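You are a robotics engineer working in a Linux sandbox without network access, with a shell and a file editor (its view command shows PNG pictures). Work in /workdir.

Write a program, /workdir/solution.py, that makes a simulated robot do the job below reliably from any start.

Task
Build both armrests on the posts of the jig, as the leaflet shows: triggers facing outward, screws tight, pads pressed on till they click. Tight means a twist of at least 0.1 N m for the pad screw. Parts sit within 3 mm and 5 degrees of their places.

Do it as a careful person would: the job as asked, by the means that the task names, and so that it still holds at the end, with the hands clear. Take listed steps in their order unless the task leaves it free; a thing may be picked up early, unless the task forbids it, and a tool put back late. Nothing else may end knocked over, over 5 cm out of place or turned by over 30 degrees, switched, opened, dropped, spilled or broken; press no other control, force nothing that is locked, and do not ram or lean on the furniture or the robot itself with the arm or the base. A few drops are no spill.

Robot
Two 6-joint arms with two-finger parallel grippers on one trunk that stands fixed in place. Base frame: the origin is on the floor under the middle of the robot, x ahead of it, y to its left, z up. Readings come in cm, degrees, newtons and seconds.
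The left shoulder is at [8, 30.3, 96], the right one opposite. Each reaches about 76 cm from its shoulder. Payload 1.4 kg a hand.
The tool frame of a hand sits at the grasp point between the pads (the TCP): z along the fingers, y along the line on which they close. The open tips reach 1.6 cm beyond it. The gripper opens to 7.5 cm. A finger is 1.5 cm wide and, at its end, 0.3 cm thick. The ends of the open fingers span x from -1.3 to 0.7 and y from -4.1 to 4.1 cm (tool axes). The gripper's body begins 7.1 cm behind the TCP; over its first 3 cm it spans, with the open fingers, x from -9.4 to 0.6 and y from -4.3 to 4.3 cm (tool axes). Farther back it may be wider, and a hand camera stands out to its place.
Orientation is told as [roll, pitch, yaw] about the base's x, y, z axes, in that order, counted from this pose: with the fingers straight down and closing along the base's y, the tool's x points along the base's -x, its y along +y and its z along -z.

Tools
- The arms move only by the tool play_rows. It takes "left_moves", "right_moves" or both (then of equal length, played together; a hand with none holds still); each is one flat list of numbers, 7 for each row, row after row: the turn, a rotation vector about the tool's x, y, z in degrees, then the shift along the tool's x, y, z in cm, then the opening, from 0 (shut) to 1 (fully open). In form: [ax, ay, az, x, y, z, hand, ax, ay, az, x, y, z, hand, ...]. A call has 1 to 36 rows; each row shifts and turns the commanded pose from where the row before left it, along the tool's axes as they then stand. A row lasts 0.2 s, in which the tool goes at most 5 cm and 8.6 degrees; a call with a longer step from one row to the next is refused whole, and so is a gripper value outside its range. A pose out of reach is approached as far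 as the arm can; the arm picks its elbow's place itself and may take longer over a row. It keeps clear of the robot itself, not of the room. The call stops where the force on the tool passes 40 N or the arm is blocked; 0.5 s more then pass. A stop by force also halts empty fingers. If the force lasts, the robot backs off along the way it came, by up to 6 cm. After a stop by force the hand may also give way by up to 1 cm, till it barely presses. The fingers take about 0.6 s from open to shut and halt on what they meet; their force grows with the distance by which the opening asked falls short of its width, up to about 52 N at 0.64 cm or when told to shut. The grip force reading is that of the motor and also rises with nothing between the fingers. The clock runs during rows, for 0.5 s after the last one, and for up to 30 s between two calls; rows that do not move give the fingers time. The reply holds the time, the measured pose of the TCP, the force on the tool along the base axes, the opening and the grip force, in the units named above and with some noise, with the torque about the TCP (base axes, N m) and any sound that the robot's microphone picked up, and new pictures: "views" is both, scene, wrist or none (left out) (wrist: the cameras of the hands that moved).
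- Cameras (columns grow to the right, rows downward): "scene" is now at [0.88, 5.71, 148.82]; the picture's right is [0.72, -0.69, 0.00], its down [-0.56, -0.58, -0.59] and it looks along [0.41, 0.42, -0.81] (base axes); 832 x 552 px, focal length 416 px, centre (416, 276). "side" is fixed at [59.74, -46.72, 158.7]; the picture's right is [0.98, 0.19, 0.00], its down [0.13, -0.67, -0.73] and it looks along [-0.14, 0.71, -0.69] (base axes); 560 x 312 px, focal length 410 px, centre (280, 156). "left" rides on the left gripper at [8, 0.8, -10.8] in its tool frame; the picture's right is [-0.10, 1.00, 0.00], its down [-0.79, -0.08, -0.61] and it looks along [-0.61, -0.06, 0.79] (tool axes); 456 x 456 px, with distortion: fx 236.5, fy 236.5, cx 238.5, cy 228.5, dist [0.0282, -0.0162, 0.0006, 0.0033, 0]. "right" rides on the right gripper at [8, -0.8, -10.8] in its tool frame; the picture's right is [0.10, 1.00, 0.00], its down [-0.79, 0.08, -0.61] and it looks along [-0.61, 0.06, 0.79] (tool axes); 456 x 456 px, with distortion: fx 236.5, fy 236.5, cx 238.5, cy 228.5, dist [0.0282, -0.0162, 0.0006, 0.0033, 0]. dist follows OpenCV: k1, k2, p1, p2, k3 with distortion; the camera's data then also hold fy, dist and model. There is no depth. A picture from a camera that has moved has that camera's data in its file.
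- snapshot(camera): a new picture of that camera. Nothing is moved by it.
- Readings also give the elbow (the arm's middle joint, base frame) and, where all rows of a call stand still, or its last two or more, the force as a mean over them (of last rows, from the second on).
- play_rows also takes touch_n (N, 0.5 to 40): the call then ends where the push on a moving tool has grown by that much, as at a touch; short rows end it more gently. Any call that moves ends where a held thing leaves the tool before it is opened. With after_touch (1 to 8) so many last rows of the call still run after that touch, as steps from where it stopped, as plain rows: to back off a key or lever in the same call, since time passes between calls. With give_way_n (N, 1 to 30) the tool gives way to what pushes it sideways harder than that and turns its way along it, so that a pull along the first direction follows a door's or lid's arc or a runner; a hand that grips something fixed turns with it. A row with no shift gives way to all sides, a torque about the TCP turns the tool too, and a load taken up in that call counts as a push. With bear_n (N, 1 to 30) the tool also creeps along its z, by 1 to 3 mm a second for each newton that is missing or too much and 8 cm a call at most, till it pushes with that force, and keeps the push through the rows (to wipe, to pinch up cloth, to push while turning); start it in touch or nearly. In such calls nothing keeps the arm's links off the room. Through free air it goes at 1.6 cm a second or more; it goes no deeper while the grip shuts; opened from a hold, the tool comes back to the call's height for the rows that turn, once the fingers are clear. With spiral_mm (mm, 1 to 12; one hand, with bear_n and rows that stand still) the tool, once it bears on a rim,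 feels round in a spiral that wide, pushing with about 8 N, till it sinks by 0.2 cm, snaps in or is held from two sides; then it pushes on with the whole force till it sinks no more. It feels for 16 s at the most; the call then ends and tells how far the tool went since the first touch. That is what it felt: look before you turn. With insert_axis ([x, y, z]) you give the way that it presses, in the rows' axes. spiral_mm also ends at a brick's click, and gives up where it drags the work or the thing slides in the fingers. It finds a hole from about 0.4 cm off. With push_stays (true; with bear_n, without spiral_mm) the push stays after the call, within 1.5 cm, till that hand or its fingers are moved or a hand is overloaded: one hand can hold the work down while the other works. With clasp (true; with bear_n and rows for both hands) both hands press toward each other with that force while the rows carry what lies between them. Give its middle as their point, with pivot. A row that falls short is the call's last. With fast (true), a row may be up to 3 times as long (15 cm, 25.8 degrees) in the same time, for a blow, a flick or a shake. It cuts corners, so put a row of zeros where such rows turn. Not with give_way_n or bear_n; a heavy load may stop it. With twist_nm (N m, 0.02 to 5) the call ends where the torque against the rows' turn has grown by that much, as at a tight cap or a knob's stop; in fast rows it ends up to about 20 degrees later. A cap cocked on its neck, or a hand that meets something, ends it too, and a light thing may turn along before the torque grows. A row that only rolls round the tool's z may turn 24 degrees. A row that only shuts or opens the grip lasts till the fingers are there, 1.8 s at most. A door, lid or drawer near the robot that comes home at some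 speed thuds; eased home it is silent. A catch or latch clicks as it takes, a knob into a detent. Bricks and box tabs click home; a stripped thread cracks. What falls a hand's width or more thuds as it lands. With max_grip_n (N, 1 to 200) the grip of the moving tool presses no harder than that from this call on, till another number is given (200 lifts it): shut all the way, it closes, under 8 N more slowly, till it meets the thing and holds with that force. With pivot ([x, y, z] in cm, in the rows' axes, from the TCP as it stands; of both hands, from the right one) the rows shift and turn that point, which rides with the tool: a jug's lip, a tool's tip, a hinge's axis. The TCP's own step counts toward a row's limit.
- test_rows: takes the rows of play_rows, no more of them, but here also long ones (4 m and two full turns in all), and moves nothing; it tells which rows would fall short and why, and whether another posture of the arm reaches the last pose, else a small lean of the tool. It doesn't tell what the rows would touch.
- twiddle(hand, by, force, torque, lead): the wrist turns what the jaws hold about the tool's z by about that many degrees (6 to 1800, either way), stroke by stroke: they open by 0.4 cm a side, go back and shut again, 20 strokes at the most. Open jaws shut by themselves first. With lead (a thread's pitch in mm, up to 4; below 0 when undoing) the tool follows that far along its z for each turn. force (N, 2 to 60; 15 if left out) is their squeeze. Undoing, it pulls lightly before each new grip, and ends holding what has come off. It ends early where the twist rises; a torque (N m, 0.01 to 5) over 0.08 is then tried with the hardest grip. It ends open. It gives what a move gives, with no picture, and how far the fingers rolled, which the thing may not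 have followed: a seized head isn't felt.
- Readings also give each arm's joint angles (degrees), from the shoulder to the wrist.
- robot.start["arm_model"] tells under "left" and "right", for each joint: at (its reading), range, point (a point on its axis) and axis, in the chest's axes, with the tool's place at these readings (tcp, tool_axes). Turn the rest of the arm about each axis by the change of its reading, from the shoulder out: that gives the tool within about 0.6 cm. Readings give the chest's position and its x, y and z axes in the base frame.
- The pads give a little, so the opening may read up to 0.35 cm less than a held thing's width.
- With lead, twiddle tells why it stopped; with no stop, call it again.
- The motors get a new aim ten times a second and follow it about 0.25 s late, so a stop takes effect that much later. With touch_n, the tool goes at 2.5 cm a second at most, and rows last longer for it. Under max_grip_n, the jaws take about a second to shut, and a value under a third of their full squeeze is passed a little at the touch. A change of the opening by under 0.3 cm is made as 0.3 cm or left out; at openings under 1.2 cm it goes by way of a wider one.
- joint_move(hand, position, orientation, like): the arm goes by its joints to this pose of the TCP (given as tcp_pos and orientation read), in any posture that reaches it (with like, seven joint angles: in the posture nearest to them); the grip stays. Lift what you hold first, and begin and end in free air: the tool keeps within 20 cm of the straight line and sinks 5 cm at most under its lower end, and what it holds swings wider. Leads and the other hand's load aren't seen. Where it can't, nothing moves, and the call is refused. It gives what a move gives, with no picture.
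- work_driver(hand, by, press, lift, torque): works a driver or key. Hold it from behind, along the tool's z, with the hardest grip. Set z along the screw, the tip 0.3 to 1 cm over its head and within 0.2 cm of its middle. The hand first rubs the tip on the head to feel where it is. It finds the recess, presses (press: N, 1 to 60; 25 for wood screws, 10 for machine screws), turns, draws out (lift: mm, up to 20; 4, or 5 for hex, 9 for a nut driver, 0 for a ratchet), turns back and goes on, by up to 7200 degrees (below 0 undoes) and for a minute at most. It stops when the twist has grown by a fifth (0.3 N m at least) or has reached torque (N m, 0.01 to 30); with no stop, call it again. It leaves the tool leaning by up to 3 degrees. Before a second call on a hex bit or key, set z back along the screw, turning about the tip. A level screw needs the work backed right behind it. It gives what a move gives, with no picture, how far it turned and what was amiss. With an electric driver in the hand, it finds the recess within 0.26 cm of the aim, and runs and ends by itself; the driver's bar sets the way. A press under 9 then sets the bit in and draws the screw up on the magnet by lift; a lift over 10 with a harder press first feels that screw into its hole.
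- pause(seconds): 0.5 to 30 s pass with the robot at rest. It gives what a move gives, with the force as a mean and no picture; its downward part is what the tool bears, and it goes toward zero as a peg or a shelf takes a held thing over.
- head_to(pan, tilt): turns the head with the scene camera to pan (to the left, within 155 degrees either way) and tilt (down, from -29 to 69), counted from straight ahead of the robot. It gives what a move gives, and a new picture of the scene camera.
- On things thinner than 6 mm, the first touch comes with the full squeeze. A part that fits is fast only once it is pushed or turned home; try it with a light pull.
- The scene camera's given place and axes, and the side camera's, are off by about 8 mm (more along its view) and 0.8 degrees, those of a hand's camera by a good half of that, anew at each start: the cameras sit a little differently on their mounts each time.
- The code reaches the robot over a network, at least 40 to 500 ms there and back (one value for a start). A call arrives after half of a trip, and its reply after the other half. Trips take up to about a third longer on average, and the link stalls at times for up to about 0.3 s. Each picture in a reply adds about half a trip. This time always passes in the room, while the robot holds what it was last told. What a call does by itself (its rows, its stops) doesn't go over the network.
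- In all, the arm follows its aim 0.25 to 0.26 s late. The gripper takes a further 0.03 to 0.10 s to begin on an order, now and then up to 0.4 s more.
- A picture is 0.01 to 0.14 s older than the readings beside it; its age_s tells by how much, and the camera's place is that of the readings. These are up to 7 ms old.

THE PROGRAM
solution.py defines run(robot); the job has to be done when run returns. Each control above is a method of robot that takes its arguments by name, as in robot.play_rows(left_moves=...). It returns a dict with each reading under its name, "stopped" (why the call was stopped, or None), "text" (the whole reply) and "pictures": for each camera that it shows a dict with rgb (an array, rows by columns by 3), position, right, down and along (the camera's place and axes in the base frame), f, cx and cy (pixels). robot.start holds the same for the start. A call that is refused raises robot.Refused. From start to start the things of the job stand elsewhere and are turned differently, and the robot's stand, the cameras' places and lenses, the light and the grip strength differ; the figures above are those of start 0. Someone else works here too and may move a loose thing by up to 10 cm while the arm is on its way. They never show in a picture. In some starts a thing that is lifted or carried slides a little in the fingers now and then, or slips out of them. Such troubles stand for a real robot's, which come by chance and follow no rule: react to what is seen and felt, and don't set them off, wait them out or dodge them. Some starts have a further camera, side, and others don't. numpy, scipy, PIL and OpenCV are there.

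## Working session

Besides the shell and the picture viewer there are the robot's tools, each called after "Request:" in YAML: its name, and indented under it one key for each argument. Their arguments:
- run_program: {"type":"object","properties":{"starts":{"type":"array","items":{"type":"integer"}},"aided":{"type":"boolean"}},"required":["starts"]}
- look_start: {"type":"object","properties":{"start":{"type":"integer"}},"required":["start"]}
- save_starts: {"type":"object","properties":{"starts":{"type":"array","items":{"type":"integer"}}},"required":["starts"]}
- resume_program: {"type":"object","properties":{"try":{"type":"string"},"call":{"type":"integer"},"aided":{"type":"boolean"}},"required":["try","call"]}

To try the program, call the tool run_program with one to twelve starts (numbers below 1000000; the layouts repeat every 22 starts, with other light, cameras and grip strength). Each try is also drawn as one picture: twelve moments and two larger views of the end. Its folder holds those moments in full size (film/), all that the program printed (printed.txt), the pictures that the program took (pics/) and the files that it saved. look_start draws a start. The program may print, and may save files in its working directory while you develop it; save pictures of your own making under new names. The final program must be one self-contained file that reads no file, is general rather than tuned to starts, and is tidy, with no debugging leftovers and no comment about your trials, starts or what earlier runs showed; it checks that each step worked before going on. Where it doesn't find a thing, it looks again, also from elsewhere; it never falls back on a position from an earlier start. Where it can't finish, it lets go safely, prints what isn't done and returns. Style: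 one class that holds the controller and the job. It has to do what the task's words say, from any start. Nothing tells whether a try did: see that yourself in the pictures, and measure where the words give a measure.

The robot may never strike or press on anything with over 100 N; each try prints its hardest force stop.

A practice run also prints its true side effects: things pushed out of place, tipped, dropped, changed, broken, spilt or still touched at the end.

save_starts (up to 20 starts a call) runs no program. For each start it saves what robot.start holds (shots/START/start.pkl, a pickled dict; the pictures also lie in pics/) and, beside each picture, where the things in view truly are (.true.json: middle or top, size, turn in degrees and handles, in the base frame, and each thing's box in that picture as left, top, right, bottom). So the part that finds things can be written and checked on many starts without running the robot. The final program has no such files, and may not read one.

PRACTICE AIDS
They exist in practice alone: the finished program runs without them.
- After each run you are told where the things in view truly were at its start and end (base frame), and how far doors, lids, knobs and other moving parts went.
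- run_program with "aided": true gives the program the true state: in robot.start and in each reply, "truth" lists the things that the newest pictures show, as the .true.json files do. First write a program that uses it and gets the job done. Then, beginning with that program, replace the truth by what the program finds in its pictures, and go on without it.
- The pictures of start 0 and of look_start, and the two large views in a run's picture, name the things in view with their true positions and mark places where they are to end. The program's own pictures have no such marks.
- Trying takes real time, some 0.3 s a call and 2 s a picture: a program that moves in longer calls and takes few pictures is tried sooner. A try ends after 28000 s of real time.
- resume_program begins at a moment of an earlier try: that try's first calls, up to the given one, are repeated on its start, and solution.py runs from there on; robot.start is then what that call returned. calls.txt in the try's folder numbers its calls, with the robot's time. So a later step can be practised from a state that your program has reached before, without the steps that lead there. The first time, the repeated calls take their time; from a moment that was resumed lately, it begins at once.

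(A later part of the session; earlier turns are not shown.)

```bash
cd /workdir && cat src/f_job.py | tail -n +331
```

```text
            return (seat.host.pose @ seat.offset @ shift(-1.9 * side, 7 * end, 1.1 + height) @ rot(Y, side * roll) @ rot(X, -end * pitch)
                    @ shift(side * (1.9 + across), end * (along - 7)) @ inv(arm.grip))

        self.approach(arm, seat)
        corners = sorted(itertools.product((1, -1), repeat=2), key=lambda signs: -joint_room(inverse(arm, askew(*signs, 6, 2.5, 0, 0, 0.9))))
        for side, end in corners:
            point, axes = self.tip(arm), (seat.host.pose @ seat.offset)[:3, :3] * [side, end, 1]
            self.line(arm, askew(side, end, 6, 2.5, 0.3, 0.3, 0.9))
            self.settle(arm, askew(side, end, 6, 2.5, 0.3, 0.3), point, 0.6, 1.1, 0.08, 4, 0.6)
            for pose, force in (((6, 2.5, 0.3, 0.3), [0, 0, -3]), ((6, 2.5, 0.3, 0), [0, -3, -2.5]), ((6, 0, 0.3, 0), [0, -2.5, -3]),
                                ((6, 0, 0, 0), [-4, 0, -3]), ((0, 0, 0, 0, -0.5), [-3, 0, -5]), ((0, 0, 0, 0, -0.9), [0, 0, -6])):
                self.lean(arm, askew(side, end, *pose), point, axes @ force)
            self.lean(arm, self.tool(arm), point, [0, 0, -1], 2)
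            self.measure(arm)
            self.note('pad', self.misfit(arm.held, seat))
            if (self.misfit(arm.held, seat) < [0.5, 0.55]).all():
                return
            self.line(arm, self.over(arm, seat, seat.part.entry + 0.8), learn=0)
            self.check_grip(arm)
            self.measure(arm)
        raise Trouble('the pad does not go onto its plate')

    def press_home(self, pad):
        """Press on the middle of a pad with shut fingers, harder each time, till it clicks."""
        top, options = apply(pad.pose, [0, 0, PAD_HEIGHT]), []
        tools = np.array([pinch(*top, heading, tilt) for heading in range(-80, 81, 10) for tilt in range(0, 61, 4)])
        for arm in self.arms.values():
            for tool, cost in zip(tools, self.grasp_costs(arm, pad, tools, 0, 2.5)):
                if np.isfinite(cost):
                    q = inverse(arm, tool)
                    way = apply(tool, FINGER_ENDS) - link_poses(arm, q)[2][:3, 3]
                    force = np.r_[way[:2] / max(-way[2], norm(way[:2]) / 0.4), -1]
                    options.append((cost + 30 * abs(self.lead(arm, q, (FINGER_ENDS, force))).max(), arm, tool, force))
        if not options:
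            raise Trouble('no hand reaches the top of the pad')
        cost, arm, tool, force = min(options, key=first)
        self.note('press', cost, arm.name, inverse(arm, tool), force)
        self.park(self.other(arm))
        self.travel(arm, shift(z=2.5) @ tool)
        self.jaws(arm, 0, 20)
        self.line(arm, shift(z=-0.2) @ tool, learn=0)
        for newtons in (18, 22, 26, 30, 34, 38):
            self.bear(arm, inverse(arm, tool), FINGER_ENDS, 5)
            self.lean(arm, tool, FINGER_ENDS, newtons * force, 4, 2)
            self.note('  pressed', newtons, apply(self.tool(arm), FINGER_ENDS) - apply(tool, FINGER_ENDS), self.reply[arm.name + '_wrist_force'])
            self.lean(arm, tool, FINGER_ENDS, [0, 0, -3], 3, 0)
            if self.heard('snap'):
                break
        self.line(arm, shift(z=2.5) @ tool, learn=0)
        if not self.heard('snap'):
            raise Trouble('the pad did not click')

    def heard(self, word):
        return any(word in sound for sound in self.sounds)

    def insert(self, arm, seat, grasp):
        """Put the held part into its seat and let go of it; if it does not rest there as it should, take it again."""
        thing, self.sounds = arm.held, []
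        for attempt in range(3):
            if attempt:
                thing.pose = flat(*thing.pose[:2, 3], yaw_of(thing.pose), max(thing.pose[2, 3], (seat.host.pose @ seat.offset)[2, 3] + grasp.release))
                self.pick(arm, thing, grasp)
            if thing.kind == 'pad':
                self.seat_pad(arm, seat)
            else:
                self.enter(arm, seat, grasp.release)
            if thing.kind == 'column':
                self.slide_down(arm, seat)
            elif thing.kind == 'plate':
                self.hover(arm, seat, 0.35, highest=0.13, lowest=-0.13, looks=6)
            elif thing.kind == 'screw':
                self.note('unrelaxed', self.miss(arm, seat), apply(inv(seat.host.pose @ seat.offset) @ self.tool(arm), FINGER[:, :3])[:, 2].min())
                self.check_swing(arm, seat)
            self.note('down', self.miss(arm, seat))
            self.release(arm, [0, 0, 3.5])
            if thing.kind == 'screw':
                self.unsure = arm, thing
            if self.unsure or self.seated(arm, thing, seat):
                return
        self.forget(thing)
        raise Trouble('the %s does not stay in its seat' % thing.kind)

    def check_swing(self, arm, seat):
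        """A screw that has swung round in the fingers draws the hand aside. It is taken out along its length, or it would lever the plate."""
        self.relax(arm)
        aside = seat.host.pose[:3, :2] @ self.miss(arm, seat)[:2]
        if norm(aside) > 0.4:
            self.line(arm, shift(*0.4 * unit(aside) + [0, 0, 0.9]) @ self.tool(arm), learn=0)
            raise Trouble('the screw has swung round in the fingers')

    def check_seat(self):
        """Look whether the part that is in doubt rests in its seat."""
        arm, thing = self.unsure
        thing.seat.post.parts.pop(thing.seat.name, None)
        thing.loose = True
        self.park(self.other(arm))
        if thing.kind == 'screw':
            self.check_screw(thing, thing.seat)
        elif not self.seated(arm, thing, thing.seat, (1, 2), 0.15):
            self.forget(thing)
        self.unsure = None

    def check_screw(self, screw, seat):
        """Look down into a plate. A screw that stands in its hole counts as mounted, and one that has toppled is taken back to the table."""
        plate, place, findings = seat.post.parts['plate'], seat.host.pose @ seat.offset, []
        self.things = [thing for thing in self.things if thing is not screw and not astray(thing)]
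        for _ in range(6):
            view = self.look_down(apply(place, [0, 0, 0.5]), 16, 0.98)
            if view is None:
                raise Trouble('there is no way to look into the plate')
            plate.pose = plate.usual
            self.align(view)
            share = self.follow_plate([view], plate)
            if share > 0.42:
                findings.append(stray_screw(view, plate, np.copysign(3.6, (inv(plate.pose) @ place)[1, 3])))
            self.note('SCREW', share, findings and (round(findings[-1][0], 3), findings[-1][2]), view.arm.name, unit(world(view.camera)[:3, 3] - place[:3, 3])[2], pictures=[(view, [plate, body('screw', findings[-1][1] if findings and findings[-1][0] > 0.035 else place @ shift(z=0.68))])])
            if len(findings) == 3 or len(findings) == 1 and findings[0][0] < 0.022 and not findings[0][2]:
                break
            self.look_elsewhere(view, place[:3, 3])
        if not findings:
            for name in ('plate', *holes(seat.post)):
                self.forget(seat.post.parts.pop(name, screw))
            return
        strength, pose, _ = sorted(findings, key=first)[len(findings) // 2]
        if strength > 0.033:
            stray = body('screw', pose)
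            stray.loose = stray.sure = True
            self.things.append(stray)
            move = self.choose_move(stray, [seat], False)
            if move is None:
                raise Trouble('no hand gets at the screw in the plate')
            self.note('RETRIEVE', move.arm.name, move.cost, bool(move.grasp.twists), inverse(move.arm, pose @ move.grasp.approach))
            self.pick(move.arm, stray, move.grasp)
            self.put_down(move.arm, move.target)
        elif np.mean([empty for _, _, empty in findings]) > 0.5:
            self.forget(screw)
        else:
            self.things.append(screw)
            self.count_in(screw, seat, place)

    def count_in(self, thing, seat, pose):
        thing.pose = thing.usual = pose @ shift(z=seat.part.stand)
        thing.loose, seat.post.parts[seat.name] = False, thing

    def seated(self, arm, thing, seat, looks=(0, 1, 2), caution=0):
        """Whether a part is seen to rest in its seat, and so counts as mounted. In doubt, the hand's camera looks again from elsewhere."""
        part, let_go, place = seat.part, thing.pose, seat.host.pose @ seat.offset
        for look in looks:
            if look:
                options, rays = self.viewpoints(arm, top_of(thing), part.distance - 4, part.distance + 6)
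                if len(options):
                    self.travel(arm, options[np.argmax(unit(rays)[:, 2] + self.random.uniform(0, 0.4, len(options)))], hold=3)
            views, results = self.views(arm, self.other(arm)), []
            for guess, roam in ((place, 0), (let_go, 0), (let_go, 2)):
                results.append(self.inspect(thing, views, guess, roam))
                share, thing.pose = max(results, key=first)
                beside, over = self.misfit(thing, seat)
                self.note('INSERTED', thing.kind, share, self.misfit(thing, seat))
                if share > caution + (0.45 if thing.kind in SHINY else 0.6) and beside < part.play and over < 0.4:
                    found = to_step(inv(place) @ thing.pose) * [1, 1, 0, 0, 0, 1] * (thing.kind in ('trigger', 'plate'))
                    self.count_in(thing, seat, place @ from_step(found))
                    return True
        return False

    def misfit(self, thing, seat):
        """How far the marks of a part lie beside their places at the most, and how far over them."""
        marks = PARTS[thing.kind].marks
        misses = apply(inv(seat.host.pose) @ thing.pose, marks) - apply(seat.offset, marks)
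        return np.array([norm(misses[:, :2]).max(), misses[:, 2].max()])

    def inspect(self, thing, views, guess, roam):
        """How much of a part's outline is seen where it has come to rest on the jig, and its pose. It is sought near a guess."""
        part = loosened(thing.kind, guess, [0.3, 0.3, 0.5, 4, 4, 4], guess @ shift(*PARTS[thing.kind].middle))
        fixed = [t for t in self.things if not t.loose and t.kind in ('jig', 'column', 'trigger', 'plate') and t is not thing]
        others = [part] + [t for t in self.things if t is not thing]
        if roam:
            search([(view, part) for view in views], others, [part.parent], roam, 24)
        results = fit([(view, item) for item in [part] + fixed for view in views], others, (5, 4, 3, 2, 2), 3).reshape(-1, len(views), 2)
        self.note('inspected', results[0], part.parent.step, np.array([overall(r) for r in results[1:]]), pictures=[(view, [part]) for view in views])
        return overall(results[0]), world(part)

    def seats(self, kind, post, hole=0):
        """The poses in which a part may go onto a post; hole tells a screw's place along the column's top."""
        height, yaws = SEATS[kind]
        if kind == 'column':
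            host, offsets = self.jig, [shift(0, 7 * post.side, height) @ rot(Z, 90 * post.side)]
        else:
            host = {**post.plan, **post.parts}['plate' if kind == 'pad' else 'column']
            height -= post.driven.get(hole, 0)
            offsets = [shift(1.35 * (kind == 'trigger'), hole, height) @ rot(Z, yaw) for yaw in yaws]
        return [Record(post=post, name=hole or kind, part=PARTS[kind], host=host, offset=offset) for offset in offsets]

    def open_seats(self, kind):
        """The seats that a part of this kind may take next. Of a post's screws the far one comes first, so no hand passes over one."""
        seats = []
        for post in self.posts:
            for name in [name for name in (holes(post) if kind == 'screw' else [kind]) if name not in post.parts][:1]:
                seats += self.seats(kind, post, name if kind == 'screw' else 0)
        return seats

    # ------------------------------------------------------------ the driver

    def draw_driver(self, places):
        """Take the driver from its holder, with the arm and the grasp that reach all places; each is a list of poses that would serve."""
        grasps = GRASPS['driver']

        def costs(arm):
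            return self.put_costs(arm, self.driver, [self.driver.pose], grasps, 7.5)[0] + sum(
                self.put_costs(arm, self.driver, poses, grasps, 2.5).min(0) for poses in places)

        cost, arm, grasp = min(((cost, arm, grasp.pose) for arm in self.arms.values() for cost, grasp in zip(costs(arm), grasps)), key=first)
        if not np.isfinite(cost):
            raise Trouble('no grasp of the driver reaches all places')
        self.park(self.other(arm))
        arm.opening = FULL_OPENING
        view = self.go_and_look(arm, self.driver.pose @ grasp @ shift(z=-6))
        foot = body('block', self.holder.pose, sigma=[0.6, 0.6, 0.05, 0.1, 0.1, 2])
        pair = [body('driver', DRIVER_STOWED, foot), body('holder', np.eye(4), foot)]
        results = fit([(view, item) for item in pair], pair, (6, 4, 3, 2, 2), 10)
        self.note('driver', cost, results, foot.step, view.hand.step, pictures=[(view, pair[::-1])])
        if results[0, 1] < 0.5:
            raise Trouble('the driver is not in its holder')
        self.driver.pose, self.holder.pose = map(world, pair)
        self.holder.usual = self.holder.pose
        self.trust(arm, view.hand)
        goal = self.driver.pose @ grasp
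        self.line(arm, goal)
        self.settle(arm, goal, FINGERTIPS, -0.15, 0.15, 0.08)
        self.jaws(arm, 0)
        start, arm.aim = self.tool(arm), arm.read.copy()
        arm.held, arm.grip, arm.grip_width = self.driver, inv(start) @ self.driver.pose, grasps[0].width
        self.note('gripped', to_step(inv(goal) @ start), arm.width)
        self.check_grip(arm)
        for rise in range(1, 9):
            self.line(arm, shift(z=rise) @ start, learn=0)
            self.note('  drawn', rise, to_step(inv(self.holder.pose) @ self.driver.pose), self.reply[arm.name + '_wrist_force'])
            if self.tool(arm)[2, 3] < start[2, 3] + rise - 2.5:
                raise Trouble('the driver sticks in its holder')
        return arm

    def set_bit(self, arm, seat):
        """Put the bit into a screw's recess."""
        self.approach(arm, seat)
        for aside in self.feel_about(arm, seat):
            self.hover(arm, seat, seat.part.mouth, aside, lowest=0.2)
            height = self.miss(arm, seat)[2]
            self.probe(arm, self.tip(arm), height - seat.part.stand + 0.15, height - seat.part.entry - 0.1)
            self.measure(arm)
            miss = self.miss(arm, seat)
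            self.note('bit', miss)
            if norm(miss[:2] - aside) < 0.17 and miss[2] < seat.part.mouth - 0.16:
                return
            self.hoist(arm, self.tip(arm), seat.part.entry + 0.5 - miss[2])
        raise Trouble('the bit does not find the screw')

    def run_screw(self, arm, seat):
        """Press the driver on till its clutch clicks; returns whether the screw is tight."""
        start, height = self.tool(arm), self.miss(arm, seat)[2]
        force, most, heights, twists, self.sounds = 11.0, 15.0, [], [], []
        self.bear(arm, inverse(arm, start), self.tip(arm), 6)
        for _ in range(30):
            q = inverse(arm, shift(z=max(self.miss(arm, seat)[2] - height, -1.4)) @ start)
            while self.bear(arm, q, self.tip(arm), force)['stopped'] and force > 8:
                force = most = force - 0.75
            reply = self.call('pause', seconds=2)
            heights.append(self.miss(arm, seat)[2])
            twists.append(reply[arm.name + '_moment'][2])
            self.note('  run', force, self.miss(arm, seat), twists[-1], reply[arm.name + '_wrist_force'])
            if self.heard('click') or norm(self.miss(arm, seat)[:2]) > 0.8 or len(heights) > 8 and heights[-9] - heights[-1] < 0.04:
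                break
            if len(heights) > 1 and heights[-2] - heights[-1] < 0.08:
                force = min(force + 0.75, most)
        twisted = self.heard('click') or np.mean(twists[-3:]) - np.percentile(twists, 10) > 0.22
        self.bear(arm, q, self.tip(arm), 3)
        # The twist that is left in the bit wedges it in the recess.
        centre = apply(self.tool(arm), self.tip(arm))
        unwound = shift(*centre) @ rot(Z, 8) @ shift(*-centre) @ self.tool(arm)
        self.line(arm, unwound, learn=0, push=(self.tip(arm), [0, 0, -3]))
        self.measure(arm)
        miss = self.miss(arm, seat)
        self.note('run', twisted, miss, self.reply[arm.name + '_moment'])
        seated = norm(miss[:2]) < 0.45
        if seated:
            seat.post.driven[seat.name] = np.clip(seat.part.stand - miss[2] + seat.post.driven.get(seat.name, 0), 0, 0.75)
        for turn in (0, 5, -5, 10):
            self.line(arm, shift(z=3.5) @ shift(*centre) @ rot(Z, turn) @ shift(*-centre) @ unwound, learn=0)
            self.note('  out', self.miss(arm, seat))
            if self.miss(arm, seat)[2] > miss[2] + 1.2:
                return twisted and seated and seat.post.driven[seat.name] > 0.42
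        raise Trouble('the bit sticks in the screw')

    def slide_down(self, arm, seat):
        """Let the held part slide down its guide till it stops."""
        for _ in range(12):
            height = self.miss(arm, seat)[2]
            self.line(arm, self.over(arm, seat, max(height - 1, -0.2)), step=0.3, learn=0.3 * (height > 1), push=(self.tip(arm), [0, 0, -0.5]))
            self.note('  slid', self.miss(arm, seat), self.reply[arm.name + '_wrist_force'])
            if self.miss(arm, seat)[2] > height - 0.05:
                return

    def stow_driver(self, arm):
        seat = Record(part=PARTS['driver'], host=self.holder, offset=DRIVER_STOWED)
        self.enter(arm, seat)
        self.slide_down(arm, seat)
        self.note('stowed', self.miss(arm, seat))
        arm.held = None
        self.jaws(arm, FULL_OPENING)
        self.line(arm, self.tool(arm) @ shift(z=-6), learn=0)
        self.driver.pose = self.holder.pose @ DRIVER_STOWED
```

```bash
cd /workdir && cat src/g_main.py && cat src/b2_models.py
```

```text
    # ------------------------------------------------------------ the job

    def lacking(self, kind):
        """How many parts of a kind are still to be mounted."""
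        return PARTS[kind].count - sum(part.kind == kind for post in self.posts for part in post.parts.values())

    def take_inventory(self):
        """Find all loose parts; a screw may also lie in a plate."""
        self.survey()
        for kind in ('column', 'pad', 'plate', 'trigger', 'spring'):
            self.locate(kind, self.lacking(kind))
        if not self.locate('screw', self.lacking('screw'), sweep=False):
            riders = 0
            for plate in self.loose('plate'):
                view, plate = self.look_at(plate)
                riders += bool(plate and self.rider(view, plate))
            if not self.locate('screw', self.lacking('screw') - riders):
                self.survey()
                if not self.locate('screw', self.lacking('screw') - riders, sweep=False):
                    self.doubtful = self.loose('plate')
        self.things = [thing for thing in self.things if thing.sure or not thing.loose]
        self.counted = True

    def rider(self, view, plate):
        """The end of a plate near which a screw lies in it, or 0."""
        short = sum(thing.sure for thing in self.loose('screw')) < self.lacking('screw')
        strength, place = clutter(view, plate, [thing for thing in self.things if thing is not plate])
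        self.note('clutter', strength, place, short, pictures=[(view, [plate])])
        likely = strength > 0.14 or plate in self.doubtful if short else strength > 0.22 and plate.tries < 3
        return np.copysign(1, place) if likely and plate.tries < 5 else 0

    def gather(self, step):
        """Bring one of those parts of later steps into the open that the growing armrests would put out of reach; returns whether there was one."""
        for thing in [thing for thing in self.things if thing.loose and thing.sure and thing.tries < 5]:
            before = STEPS[:STEPS.index(thing.kind)]
            if step in before and norm(thing.pose[:2, 3] - self.jig.pose[:2, 3]) < 28:
                present = self.things
                self.things = [other for other in present if not (other.loose and other.kind in before)] + [
                    part for post in self.posts for kind, part in post.plan.items() if kind in before]
                later = self.ease_of_pick(thing)
                self.things = present
                if later > 1.3 and later >= self.ease_of_pick(thing) + 0.3:
                    self.note('GATHER', thing.kind, thing.pose[:2, 3], later)
                    self.carry(*self.look_at(thing), False)
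                    return True
        return False

    def carry(self, view, thing, direct=True):
        """Take a part that a view has just shown one move nearer to its seat."""
        if thing is None:
            raise Trouble('a part is no longer where it was')
        thing.tries += 1
        end = self.rider(view, thing) if thing.kind == 'plate' and direct else 0
        move = self.choose_move(thing, self.open_seats(thing.kind), direct and not end)
        if move is None:
            remote = from_shoulder(apply(thing.pose, box_beads(BOXES[thing.kind])[:, :3])).min() > 62
            (self.drag if remote and thing.kind in FOOTPRINTS else self.rake)(thing)
            return
        self.note('MOVE', thing.kind, thing.pose[:2, 3], move.arm.name, move.cost, move.seat and (move.seat.post.side, move.seat.name), bool(move.grasp.twists), inverse(move.arm, thing.pose @ move.grasp.approach), inverse(move.arm, move.target @ move.grasp.pose))
        self.pick(move.arm, thing, move.grasp)
        if move.seat:
            self.insert(move.arm, move.seat, move.grasp)
            return
        if end:
            self.doubtful = [plate for plate in self.doubtful if plate is not thing]
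            self.tip_out(move.arm, end, move.target[:3, 3])
        self.put_down(move.arm, move.target)
        if end:
            self.survey()
            self.locate('screw', self.lacking('screw'), sweep=False)

    def free_hands(self):
        """Draw the hands back from whatever they are near, and put away what they hold."""
        for arm in self.arms.values():
            for _ in range(5):
                if self.clearance(arm, self.joints(arm), partner=False) < 1:
                    higher = inverse(arm, shift(z=2) @ self.tool(arm))
                    self.drive(arm, [higher if joint_room(higher) > 0 else self.joints(arm) - [0, 2, 0, 0, 0, 0]], learn=0)
        for arm in self.arms.values():
            if arm.held and arm.width < 0.25:
                self.lose(arm)
            elif arm.held is self.driver is not None:
                self.stow_driver(arm)
            elif arm.held:
                self.park(self.other(arm))
                self.set_aside(arm)

    def mount(self, kind):
        for post in self.posts:
            for part in post.parts.values():
                part.pose = part.usual
        if not self.gather(kind):
            self.carry(*self.find(kind))

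    def press_pad(self, post):
        self.press_home(post.parts['pad'])
        post.tight.add('pad')

    def tighten(self):
        """Drive home all screws that are not yet tight."""
        screws = [(post, hole) for post in self.posts for hole in holes(post) if hole not in post.tight]
        arm = self.draw_driver([[seat.host.pose @ seat.offset for seat in self.seats('bit', *screw)] for screw in screws])
        for post, hole in screws:
            self.unsure = arm, post.parts[hole]
            for _ in range(3):
                seats = self.seats('bit', post, hole)
                seat = seats[self.best_pose(arm, [seat.host.pose @ seat.offset for seat in seats], seats[0].part.entry + 1.5)]
                self.set_bit(arm, seat)
                if self.run_screw(arm, seat):
                    post.tight.add(hole)
                    self.note('TIGHT', post.side, hole)
                    break
            else:
                raise Trouble('a screw does not come tight')
        self.unsure = None
        self.stow_driver(arm)

    def to_do(self):
        """What is left of the job, in the leaflet's order: for each step its name and the action that takes it further."""
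        if not self.posts:
            return [('find the jig and build the armrests', self.set_up)]
        steps = [('see whether a part is in its seat', self.check_seat)] * bool(self.unsure)
        steps += [('find the parts', self.take_inventory)] * (not self.counted)
        for kind in STEPS:
            if kind == 'pad':
                steps += [('tighten the screws', self.tighten)] * any(set(holes(post)) - post.tight for post in self.posts)
                steps += [('press a pad home', partial(self.press_pad, post)) for post in self.posts if 'pad' in set(post.parts) - post.tight]
            if self.open_seats(kind):
                steps.append(('mount a %s' % kind, partial(self.mount, kind)))
        return steps + [('take the hands clear', partial(self.park, *self.arms.values()))] * any(map(self.astir, self.arms.values()))

    def progress(self):
        return sum(len(post.parts) + len(post.tight) for post in self.posts)

    def build(self):
        """Work through the steps; after a setback, tidy up, look at the bench anew and go on."""
        best, idle, upset = 0, 0, False
        while self.to_do() and idle < 24 and self.setbacks < 9:
            name, action = self.to_do()[0]
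            try:
                if upset and self.posts:
                    self.free_hands()
                upset = False
                action()
            except (Trouble, ValueError, self.robot.Refused) as trouble:
                print('Setback while trying to %s: %s' % (name, trouble))
                self.note('TROUBLE', trouble)
                self.setbacks, self.counted, upset = self.setbacks + 1, False, True
            self.checkpoint('%04d' % self.n)
            idle += 1
            if self.progress() > best:
                best, idle, self.setbacks = self.progress(), 0, 0

    def run(self):
        try:
            self.build()
        finally:
            left = [name for name, _ in self.to_do()]
            if left:
                self.let_go()
            print('Not done: %s.' % '; '.join(left) if left else 'Both armrests are built.')

    def let_go(self):
        """Put away what the hands hold and take them clear; failing that, open them where they are."""
        for _ in range(2):
            try:
                self.free_hands()
                self.park(*self.arms.values())
                return
            except (Trouble, self.robot.Refused) as trouble:
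                print('Setback while letting go: %s' % trouble)

# ---------------------------------------------------------------- how things look: lists of convex pieces

def prism(x0, x1, y0, y1, z0, z1, corner=0.0, bevel=0.0):
    """Corners of a box with rounded upright edges and rounded rims."""
    arc = np.radians(np.linspace(0, 90, 6 if corner > 0.5 else 4 if corner else 1))
    rims = [(bevel * (1 - np.sin(a)), bevel * (1 - np.cos(a))) for a in np.radians([0, 30, 60, 90] if bevel else [0])]
    return np.array([[(x1 if sx > 0 else x0) - sx * (corner - (corner - inset) * np.cos(a)),
                      (y1 if sy > 0 else y0) - sy * (corner - (corner - inset) * np.sin(a)), z]
                     for rise, inset in rims for z in (z0 + rise, z1 - rise)
                     for sx in (1, -1) for sy in (1, -1) for a in arc])


def disc(x, y, z, radius):
    a = np.linspace(0, 2 * np.pi, 24, endpoint=False)
    return np.c_[x + radius * np.cos(a), y + radius * np.sin(a), np.full(24, z)]


def rod(x, y, z0, z1, radius, top_radius=None):
    return np.vstack([disc(x, y, z0, radius), disc(x, y, z1, top_radius or radius)])


def piece(*corners, outline=True, solid=True):
    """A convex solid, or a flat mark on one. Solids hide what lies behind them."""
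    points = np.vstack(corners)
    solid = solid and np.linalg.svd(points - points.mean(0), compute_uv=False)[2] > 1e-6
    planes = np.unique(ConvexHull(points).equations.round(4), axis=0) if solid else None
    centre = (points.min(0) + points.max(0)) / 2
    return Record(points=points, planes=planes, outline=outline, centre=centre, radius=norm(points - centre).max())


def slab(x0, x1, y0, y1, z0, z1, corner=0.0):
    """A box whose top face shows against its sides."""
    return [piece(prism(x0, x1, y0, y1, z0, z1, corner)), piece(prism(x0, x1, y0, y1, z1, z1, corner))]


def post_pieces(side):
    top = prism(-1.61, 1.61, 6.29, 7.71, 9.5, 9.5) * [1, side, 1]
    holes = [piece(disc(0, z, 7.92 * side, 0.22)[:, [0, 2, 1]]) for z in np.linspace(3.96, 8.38, 5)]
    return [piece(prism(-1.8, 1.8, 6.1, 7.91, 1.96, 9.04) * [1, side, 1], top), piece(top)] + holes


def column_pieces():
    walls = [(-1.89, 1.89, 1.22, 4.79, 6, 8.4), (1.13, 1.89, 0.74, 1.3, 6, 8.4), (-1.89, -1.13, -0.1, 1.3, 6, 8.4), (-1.89, 1.89, -0.1, 1.3, 6, 6.8)]
    return ([piece(prism(-1.5, 1.5, -2.39, 2.39, 0, 6, 0.2)), piece(prism(-1.89, 1.89, -4.79, 4.79, 6, 8.4), solid=False),
             piece(prism(-1.13, 1.13, -1.22, 1.22, 8.4, 8.4)), piece(disc(0, 3.6, 8.4, 0.31)), piece(disc(0, -3.6, 8.4, 0.31))]
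            + [piece(prism(*wall) * [1, side, 1], outline=False) for wall in walls for side in (1, -1)])


def finger_pieces():
    levels = [np.array([[0.61, 0, z], [0.61, thick, z], [back, inner, z], [back, inner + 0.26, z]])
              for z, thick, back, inner in [(1.47, 0.25, -0.43, 0), (1.14, 0.34, -0.8, 0), (-0.06, 0.55, -1.76, 0),
                                            (-1.26, 0.75, -2.87, 0.07), (-2.46, 1.23, -4.16, 0.19)]]
    return [piece(upper, lower, outline='rim') for upper, lower in zip(levels, levels[1:])]


PAD_TOP = prism(-2.77, 2.77, -10.01, 10.01, -1, PAD_HEIGHT, 1.79, 0.84)
SHINY = ('spring', 'screw')
MODELS = {
    'jig': (slab(-6, 6, -12.5, 12.5, 0.1, 1.35) + slab(-4, 4, -1.17, 1.17, 2.2, 2.65) + slab(-14.03, -11.02, -8, 8, 0, 1.55)
            + [piece(prism(-2.15, 2.15, -7.9, 7.9, 1.5, 1.96)), piece(prism(-5.73, -4.46, -2.27, 2.27, 1.5, 1.5))]
            + [piece(disc(x, y, 1.47, 0.39)) for x in (-4.8, 4.8) for y in (-11.32, 11.32)]
            + [piece(disc(x, 0, 2.65, 0.39)) for x in (-3.1, 3.1)]
            + [piece(disc(-12.52, y, 1.55, 0.28)) for y in (-5.4, -1.8, 1.8, 5.4)] + post_pieces(1) + post_pieces(-1)),
    'column': column_pieces(),
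    'trigger': slab(-2.43, -0.28, -1.19, 1.19, 0, 1.45) + [
        piece(prism(-0.28, 0.92, -0.68, 0.68, 0, 1.45)), piece(prism(0.92, 2.43, -1.18, 1.18, 0, 1.45, 0.25, 0.25)),
        piece(disc(-1.35, 0, 1.45, 0.65))],
    'spring': [piece(rod(0, 0, 0, 1.82, 0.59))],
    'plate': [piece(prism(-1.98, 1.98, -7, 7, 0, 0.2)), piece(prism(-1.98, -1.78, -7, 7, 0, 1.08)), piece(prism(1.78, 1.98, -7, 7, 0, 1.08)),
              piece(disc(0, 0, 0.2, 0.72)), piece(disc(0, 3.6, 0.2, 0.41)), piece(disc(0, -3.6, 0.2, 0.41))],
    'screw': [piece(rod(0, 0, 0, 0.32, 0.47), disc(0, 0, 0.44, 0.2), outline='rim'),
              piece(rod(0, 0, -1.25, 0, 0.245), disc(0, 0, -1.4, 0.13), outline='rim')],
    'pad': [piece(PAD_TOP[PAD_TOP[:, 2] > 1], prism(-2.77, 2.77, -10.01, 10.01, 0, 0, 1.79))],
    'driver': [piece(prism(-2.1, 2.1, -2.09, 2.09, 11.4, 22, 0.59, 0.56)), piece(rod(0, 0, 8.77, 9.58, 0.68, 1.45), disc(0, 0, 11.4, 1.45)),
               piece(rod(0, 0, 0.89, 8.8, 0.32), disc(0, 0, 0.04, 0.07)),
               piece(prism(-2.91, -1.2, -0.38, 0.38, 9.99, 10.85)), piece(prism(1.2, 2.08, -0.38, 0.38, 9.99, 10.85))],
    'holder': slab(-3.24, 3.7, -13.71, 5.22, 0, 7.04) + [piece(disc(0, 0, 7.04, 0.37)), piece(rod(0, -8.5, 7.5, 19.6, 1.5), outline=False)],
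    'block': [],
    'finger': finger_pieces(),
    'finger base': [piece(prism(-4.2, 0.7, 0, 1.3, -2.6, -2.6), prism(-7.4, 0.7, 0, 2.3, -4.6, -4.6), outline=False),
                    piece(prism(-9.6, 0.8, 0, 2.5, -6.4, -4.6), outline=False)],
    'palm': [piece(prism(-9.7, 0.9, -4.6, 4.6, -8.8, -5.2), outline=False), piece(rod(-4.4, 0, -20, -8.8, 3.2), outline=False)],
    'camera': [piece(prism(7, 10.4, -2.2, 2.2, -13.7, -10.3), outline=False), piece(prism(-2, 8, -1, 1, -12.7, -11.5), outline=False)],
    'upper arm': [piece(prism(-4.5, 4.5, -5.5, 5.5, -4, 31), outline=False)],
    'forearm': [piece(prism(-10, 0, -5, 5, -3, 8), prism(-9.5, -2.5, -4.5, 4.5, 8, 28), outline=False)],
    'wrist': [piece(prism(-4, 4, -4.5, 4.5, -3, 11), outline=False), piece(prism(-9.7, -4, -3, 3, 4.4, 10.4), outline=False)],
}
```

```bash
cd /workdir && cat hk.py | head -80; cat devb.py | head -120; ls runs | tail -30; nproc; free -g
```

```text
from devb import *
def load(f):
    D=Dev.__new__(Dev);vars(D).update(pickle.load(open(f,'rb')));D.note=lambda *a,**k:None;vars(D).setdefault('vain_looks',[]);vars(D).setdefault('unsure',None);return D
if __name__=='__main__':
  for f in ['runs/070_start88/state_pads.pkl']+sorted(glob.glob('runs/069_start66/state_*.pkl'))[-4:-2]:
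    D=load(f);print(f)
    for t in D.things:
        if t.kind in('pad','driver','holder','jig') : print(' ',t.kind,t.pose[:3,3],round(float(yaw_of(t.pose))),from_shoulder(apply(t.pose,box_beads(BOXES[t.kind])[:,:3])).min().round(1))
    print(D.lacking('screw'),[p.tight for p in D.posts])
import pickle,sys,glob,os,traceback,time
SRC=''.join(open(f).read() for f in sorted(glob.glob('/workdir/src/*.py')))
open('/tmp/SRC.py','w').write(SRC)
exec(compile(SRC,'/tmp/SRC.py','exec'))
np.set_printoptions(precision=2,suppress=True,linewidth=220)
KIND={'arm column':'column','height trigger':'trigger','trigger spring':'spring','pad plate':'plate','pad screw':'screw','arm pad':'pad','electric cross screwdriver':'driver'}
def overlay(view,items,others=None,box=None,sc=2,gam=.75):
    rgb=np.clip(view.rgb,0,255)
    if box is None: box=(0,0,rgb.shape[1],rgb.shape[0])
    x0,y0,x1,y1=box
    im=cv2.warpAffine(rgb,np.array([[sc,0,-x0*sc],[0,sc,-y0*sc]],float),(int((x1-x0)*sc),int((y1-y0)*sc)),flags=cv2.INTER_CUBIC)
    im=(255*(np.clip(im[...,::-1],0,255)/255.)**gam).astype(np.uint8).copy()
    for it in items:
        p,n,uv,_=outline_points(view,it,items if others is None else others)
        for u,nn in zip((uv-[x0,y0])*sc,n): cv2.circle(im,tuple(int(x) for x in np.round(u*16)),10,(255,255,0),-1,cv2.LINE_AA,4)
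    return im
def around(view,p,half): 
    u=project(view,np.array(p,float));return (u[0]-half,u[1]-half,u[0]+half,u[1]+half)
def fmt(a):
    if isinstance(a,np.ndarray): return '['+' '.join('%.2f'%x if abs(x)<10 else '%.0f'%x for x in a.ravel())+']'
    return '%.2f'%a if isinstance(a,(float,np.floating)) else str(a)
def readlog(run,only=None):
    L=[]
    with open('runs/%s/log.pkl'%run,'rb') as f:
        while f.peek(1):
            e=pickle.load(f);L+=e if isinstance(e,list) else [e]
    return L
import json
class Halt(Exception): pass
class R0: start={}
class Dev(ArmrestBuilder):
    troubles=0
    def __init__(s,robot,state=None):
        s.log=[('start',{},dict(robot.start),{})];s.marks=[];s.out=open('notes.txt','w',buffering=1);s.t0=time.time()
        if state is None: s.n=0;super().__init__(robot)
        else: vars(s).update(pickle.load(open(state,'rb')));s.sounds=[];s.robot=robot;s.reply=robot.start;s.log*=s.n+1;[vars(a).setdefault('lens',make_view(pickle.load(open('/workdir/shots/14/start.pkl','rb'))['pictures'][a.name],None,[])) for a in s.arms.values()];[vars(a).setdefault('friction',np.ones(6)) for a in s.arms.values()];[vars(p).setdefault('driven',{}) for p in s.posts];vars(s).setdefault('last_seen',np.zeros(3));vars(s).setdefault('mislaid',set());vars(s).setdefault('vain_looks',[]);vars(s).setdefault('unsure',None)
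    def checkpoint(s,tag):
        if s.counted and not os.path.exists('state_inventory.pkl') and tag!='inventory': s.checkpoint('inventory')
        if not os.path.exists('state_setup.pkl') and tag!='setup': s.checkpoint('setup')
        s.when=s.reply['time_s'];s.truths(tag)
        pickle.dump({k:v for k,v in vars(s).items() if k not in('robot','log','marks','out','t0','reply','troubles')},open('state_%s.pkl'%tag,'wb'));s.note('CHECKPOINT',tag,'t=%.0f real=%.0f'%(s.reply['time_s'],time.time()-s.t0))
    def note(s,*a,pictures=()):
        print(s.n,*map(fmt,a),file=s.out);s.troubles+=a[0]=='TROUBLE'
        for k,(v,items) in enumerate(pictures):
            it=[i for i in items if i.kind not in('jig','finger')][-1] if any(i.kind not in('jig','finger') for i in items) else items[0]
            c=apply(world(it),PARTS[it.kind].marks[0] if it.kind in PARTS else [0,0,0]);half=dict(pad=170,plate=130,column=130,driver=90,trigger=70).get(it.kind,48)
            cv2.imwrite('o%03d_%s_%d.jpg'%(s.n,a[0].split()[0],k),overlay(v,items,box=around(v,c,half),sc=230/half,gam=.7),[1,92])
    def call(s,control,**k):
        if s.robot is not R0:
            lim=json.load(open('/workdir/dev.json'))
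            if time.time()-s.t0>lim['real'] or s.troubles>lim['troubles']: raise Halt('dev limit')
        d=super().call(control,**k);s.n+=1
        s.flush()
        s.log.append((control,k,dict(d),{h:dict(q=s.joints(a),aim=a.aim.copy(),read=a.read.copy(),slack=a.slack.copy(),width=a.width,mount=a.mount,held=a.held and a.held.kind,grip=a.grip,base=a.base,offset=a.offset) for h,a in s.arms.items()}))
        if d.get('truth') and d.get('pictures'): s.seen_truth={(t['name'],tuple(t['centre'])):t for t in d['truth'] if t['name'] in KIND}
        extra=[l for l in d['text'].split('\n') if 'sound' in l.lower() or 'click' in l.lower() or 'heard' in l.lower()]
        if d.get('stopped') or extra: s.note('!! stopped',d.get('stopped'),extra)
        return d
    def play(s,arm,aims,**k):
        d=super().play(arm,aims,**k);s.log[-1][3][arm.name]['aim']=arm.aim.copy();return d
    def truths(s,tag):
        T=[t for t in getattr(s,'seen_truth',{}).values()]
        s.note('  truth',' '.join('%s(%.1f %.1f %.1f y%s t%s)'%(KIND[t['name']][:3],*t['centre'],t.get('yaw') and int(t['yaw']),t.get('tilt')) for t in T if t['centre'][2]>79.5 and KIND[t['name']]!='driver' or t.get('tilt',0)>4 and KIND[t['name']]!='screw'))
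    def mark(s,*tag): s.marks.append((len(s.log)-1,*tag))
    def flush(s):
        if hasattr(s.robot,'play_rows'):
            with open('log.pkl','ab') as f:
                for e in s.log: pickle.dump(e,f)
            s.log=[]
    def save(s): s.flush();s.note('END t=%.0f real=%.0f cpu=%.0f'%(s.reply['time_s'],time.time()-s.t0,time.process_time()))
    def tell(s,kind,near,cam='scene'):
        d=s.call('snapshot',camera=cam)
        T=[t for t in d.get('truth',[]) if KIND.get(t['name'])==kind and norm(np.array(t['centre'][:2])-near[:2])<9]
        s.note('TRUTH',kind,[(t['centre'],t.get('yaw'),t.get('tilt'),{k:v for k,v in t.items() if k not in('name','centre','size','yaw','tilt','foot_top_z')}) for t in T]);return T
087_start101
087_start102
088_start22
088_start44
089_start22
089_start44
090_start103
090_start104
090_start105
090_start106
090_start107
090_start108
090_start109
090_start110
090_start111
090_start112
090_start113
090_start114
091_start115
091_start116
091_start117
091_start118
091_start119
091_start120
091_start121
091_start122
091_start123
091_start124
091_start125
091_start126
2
               total        used        free      shared  buff/cache   available
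Mem:               3           0           2           0           1           3
Swap:              0           0           0
```

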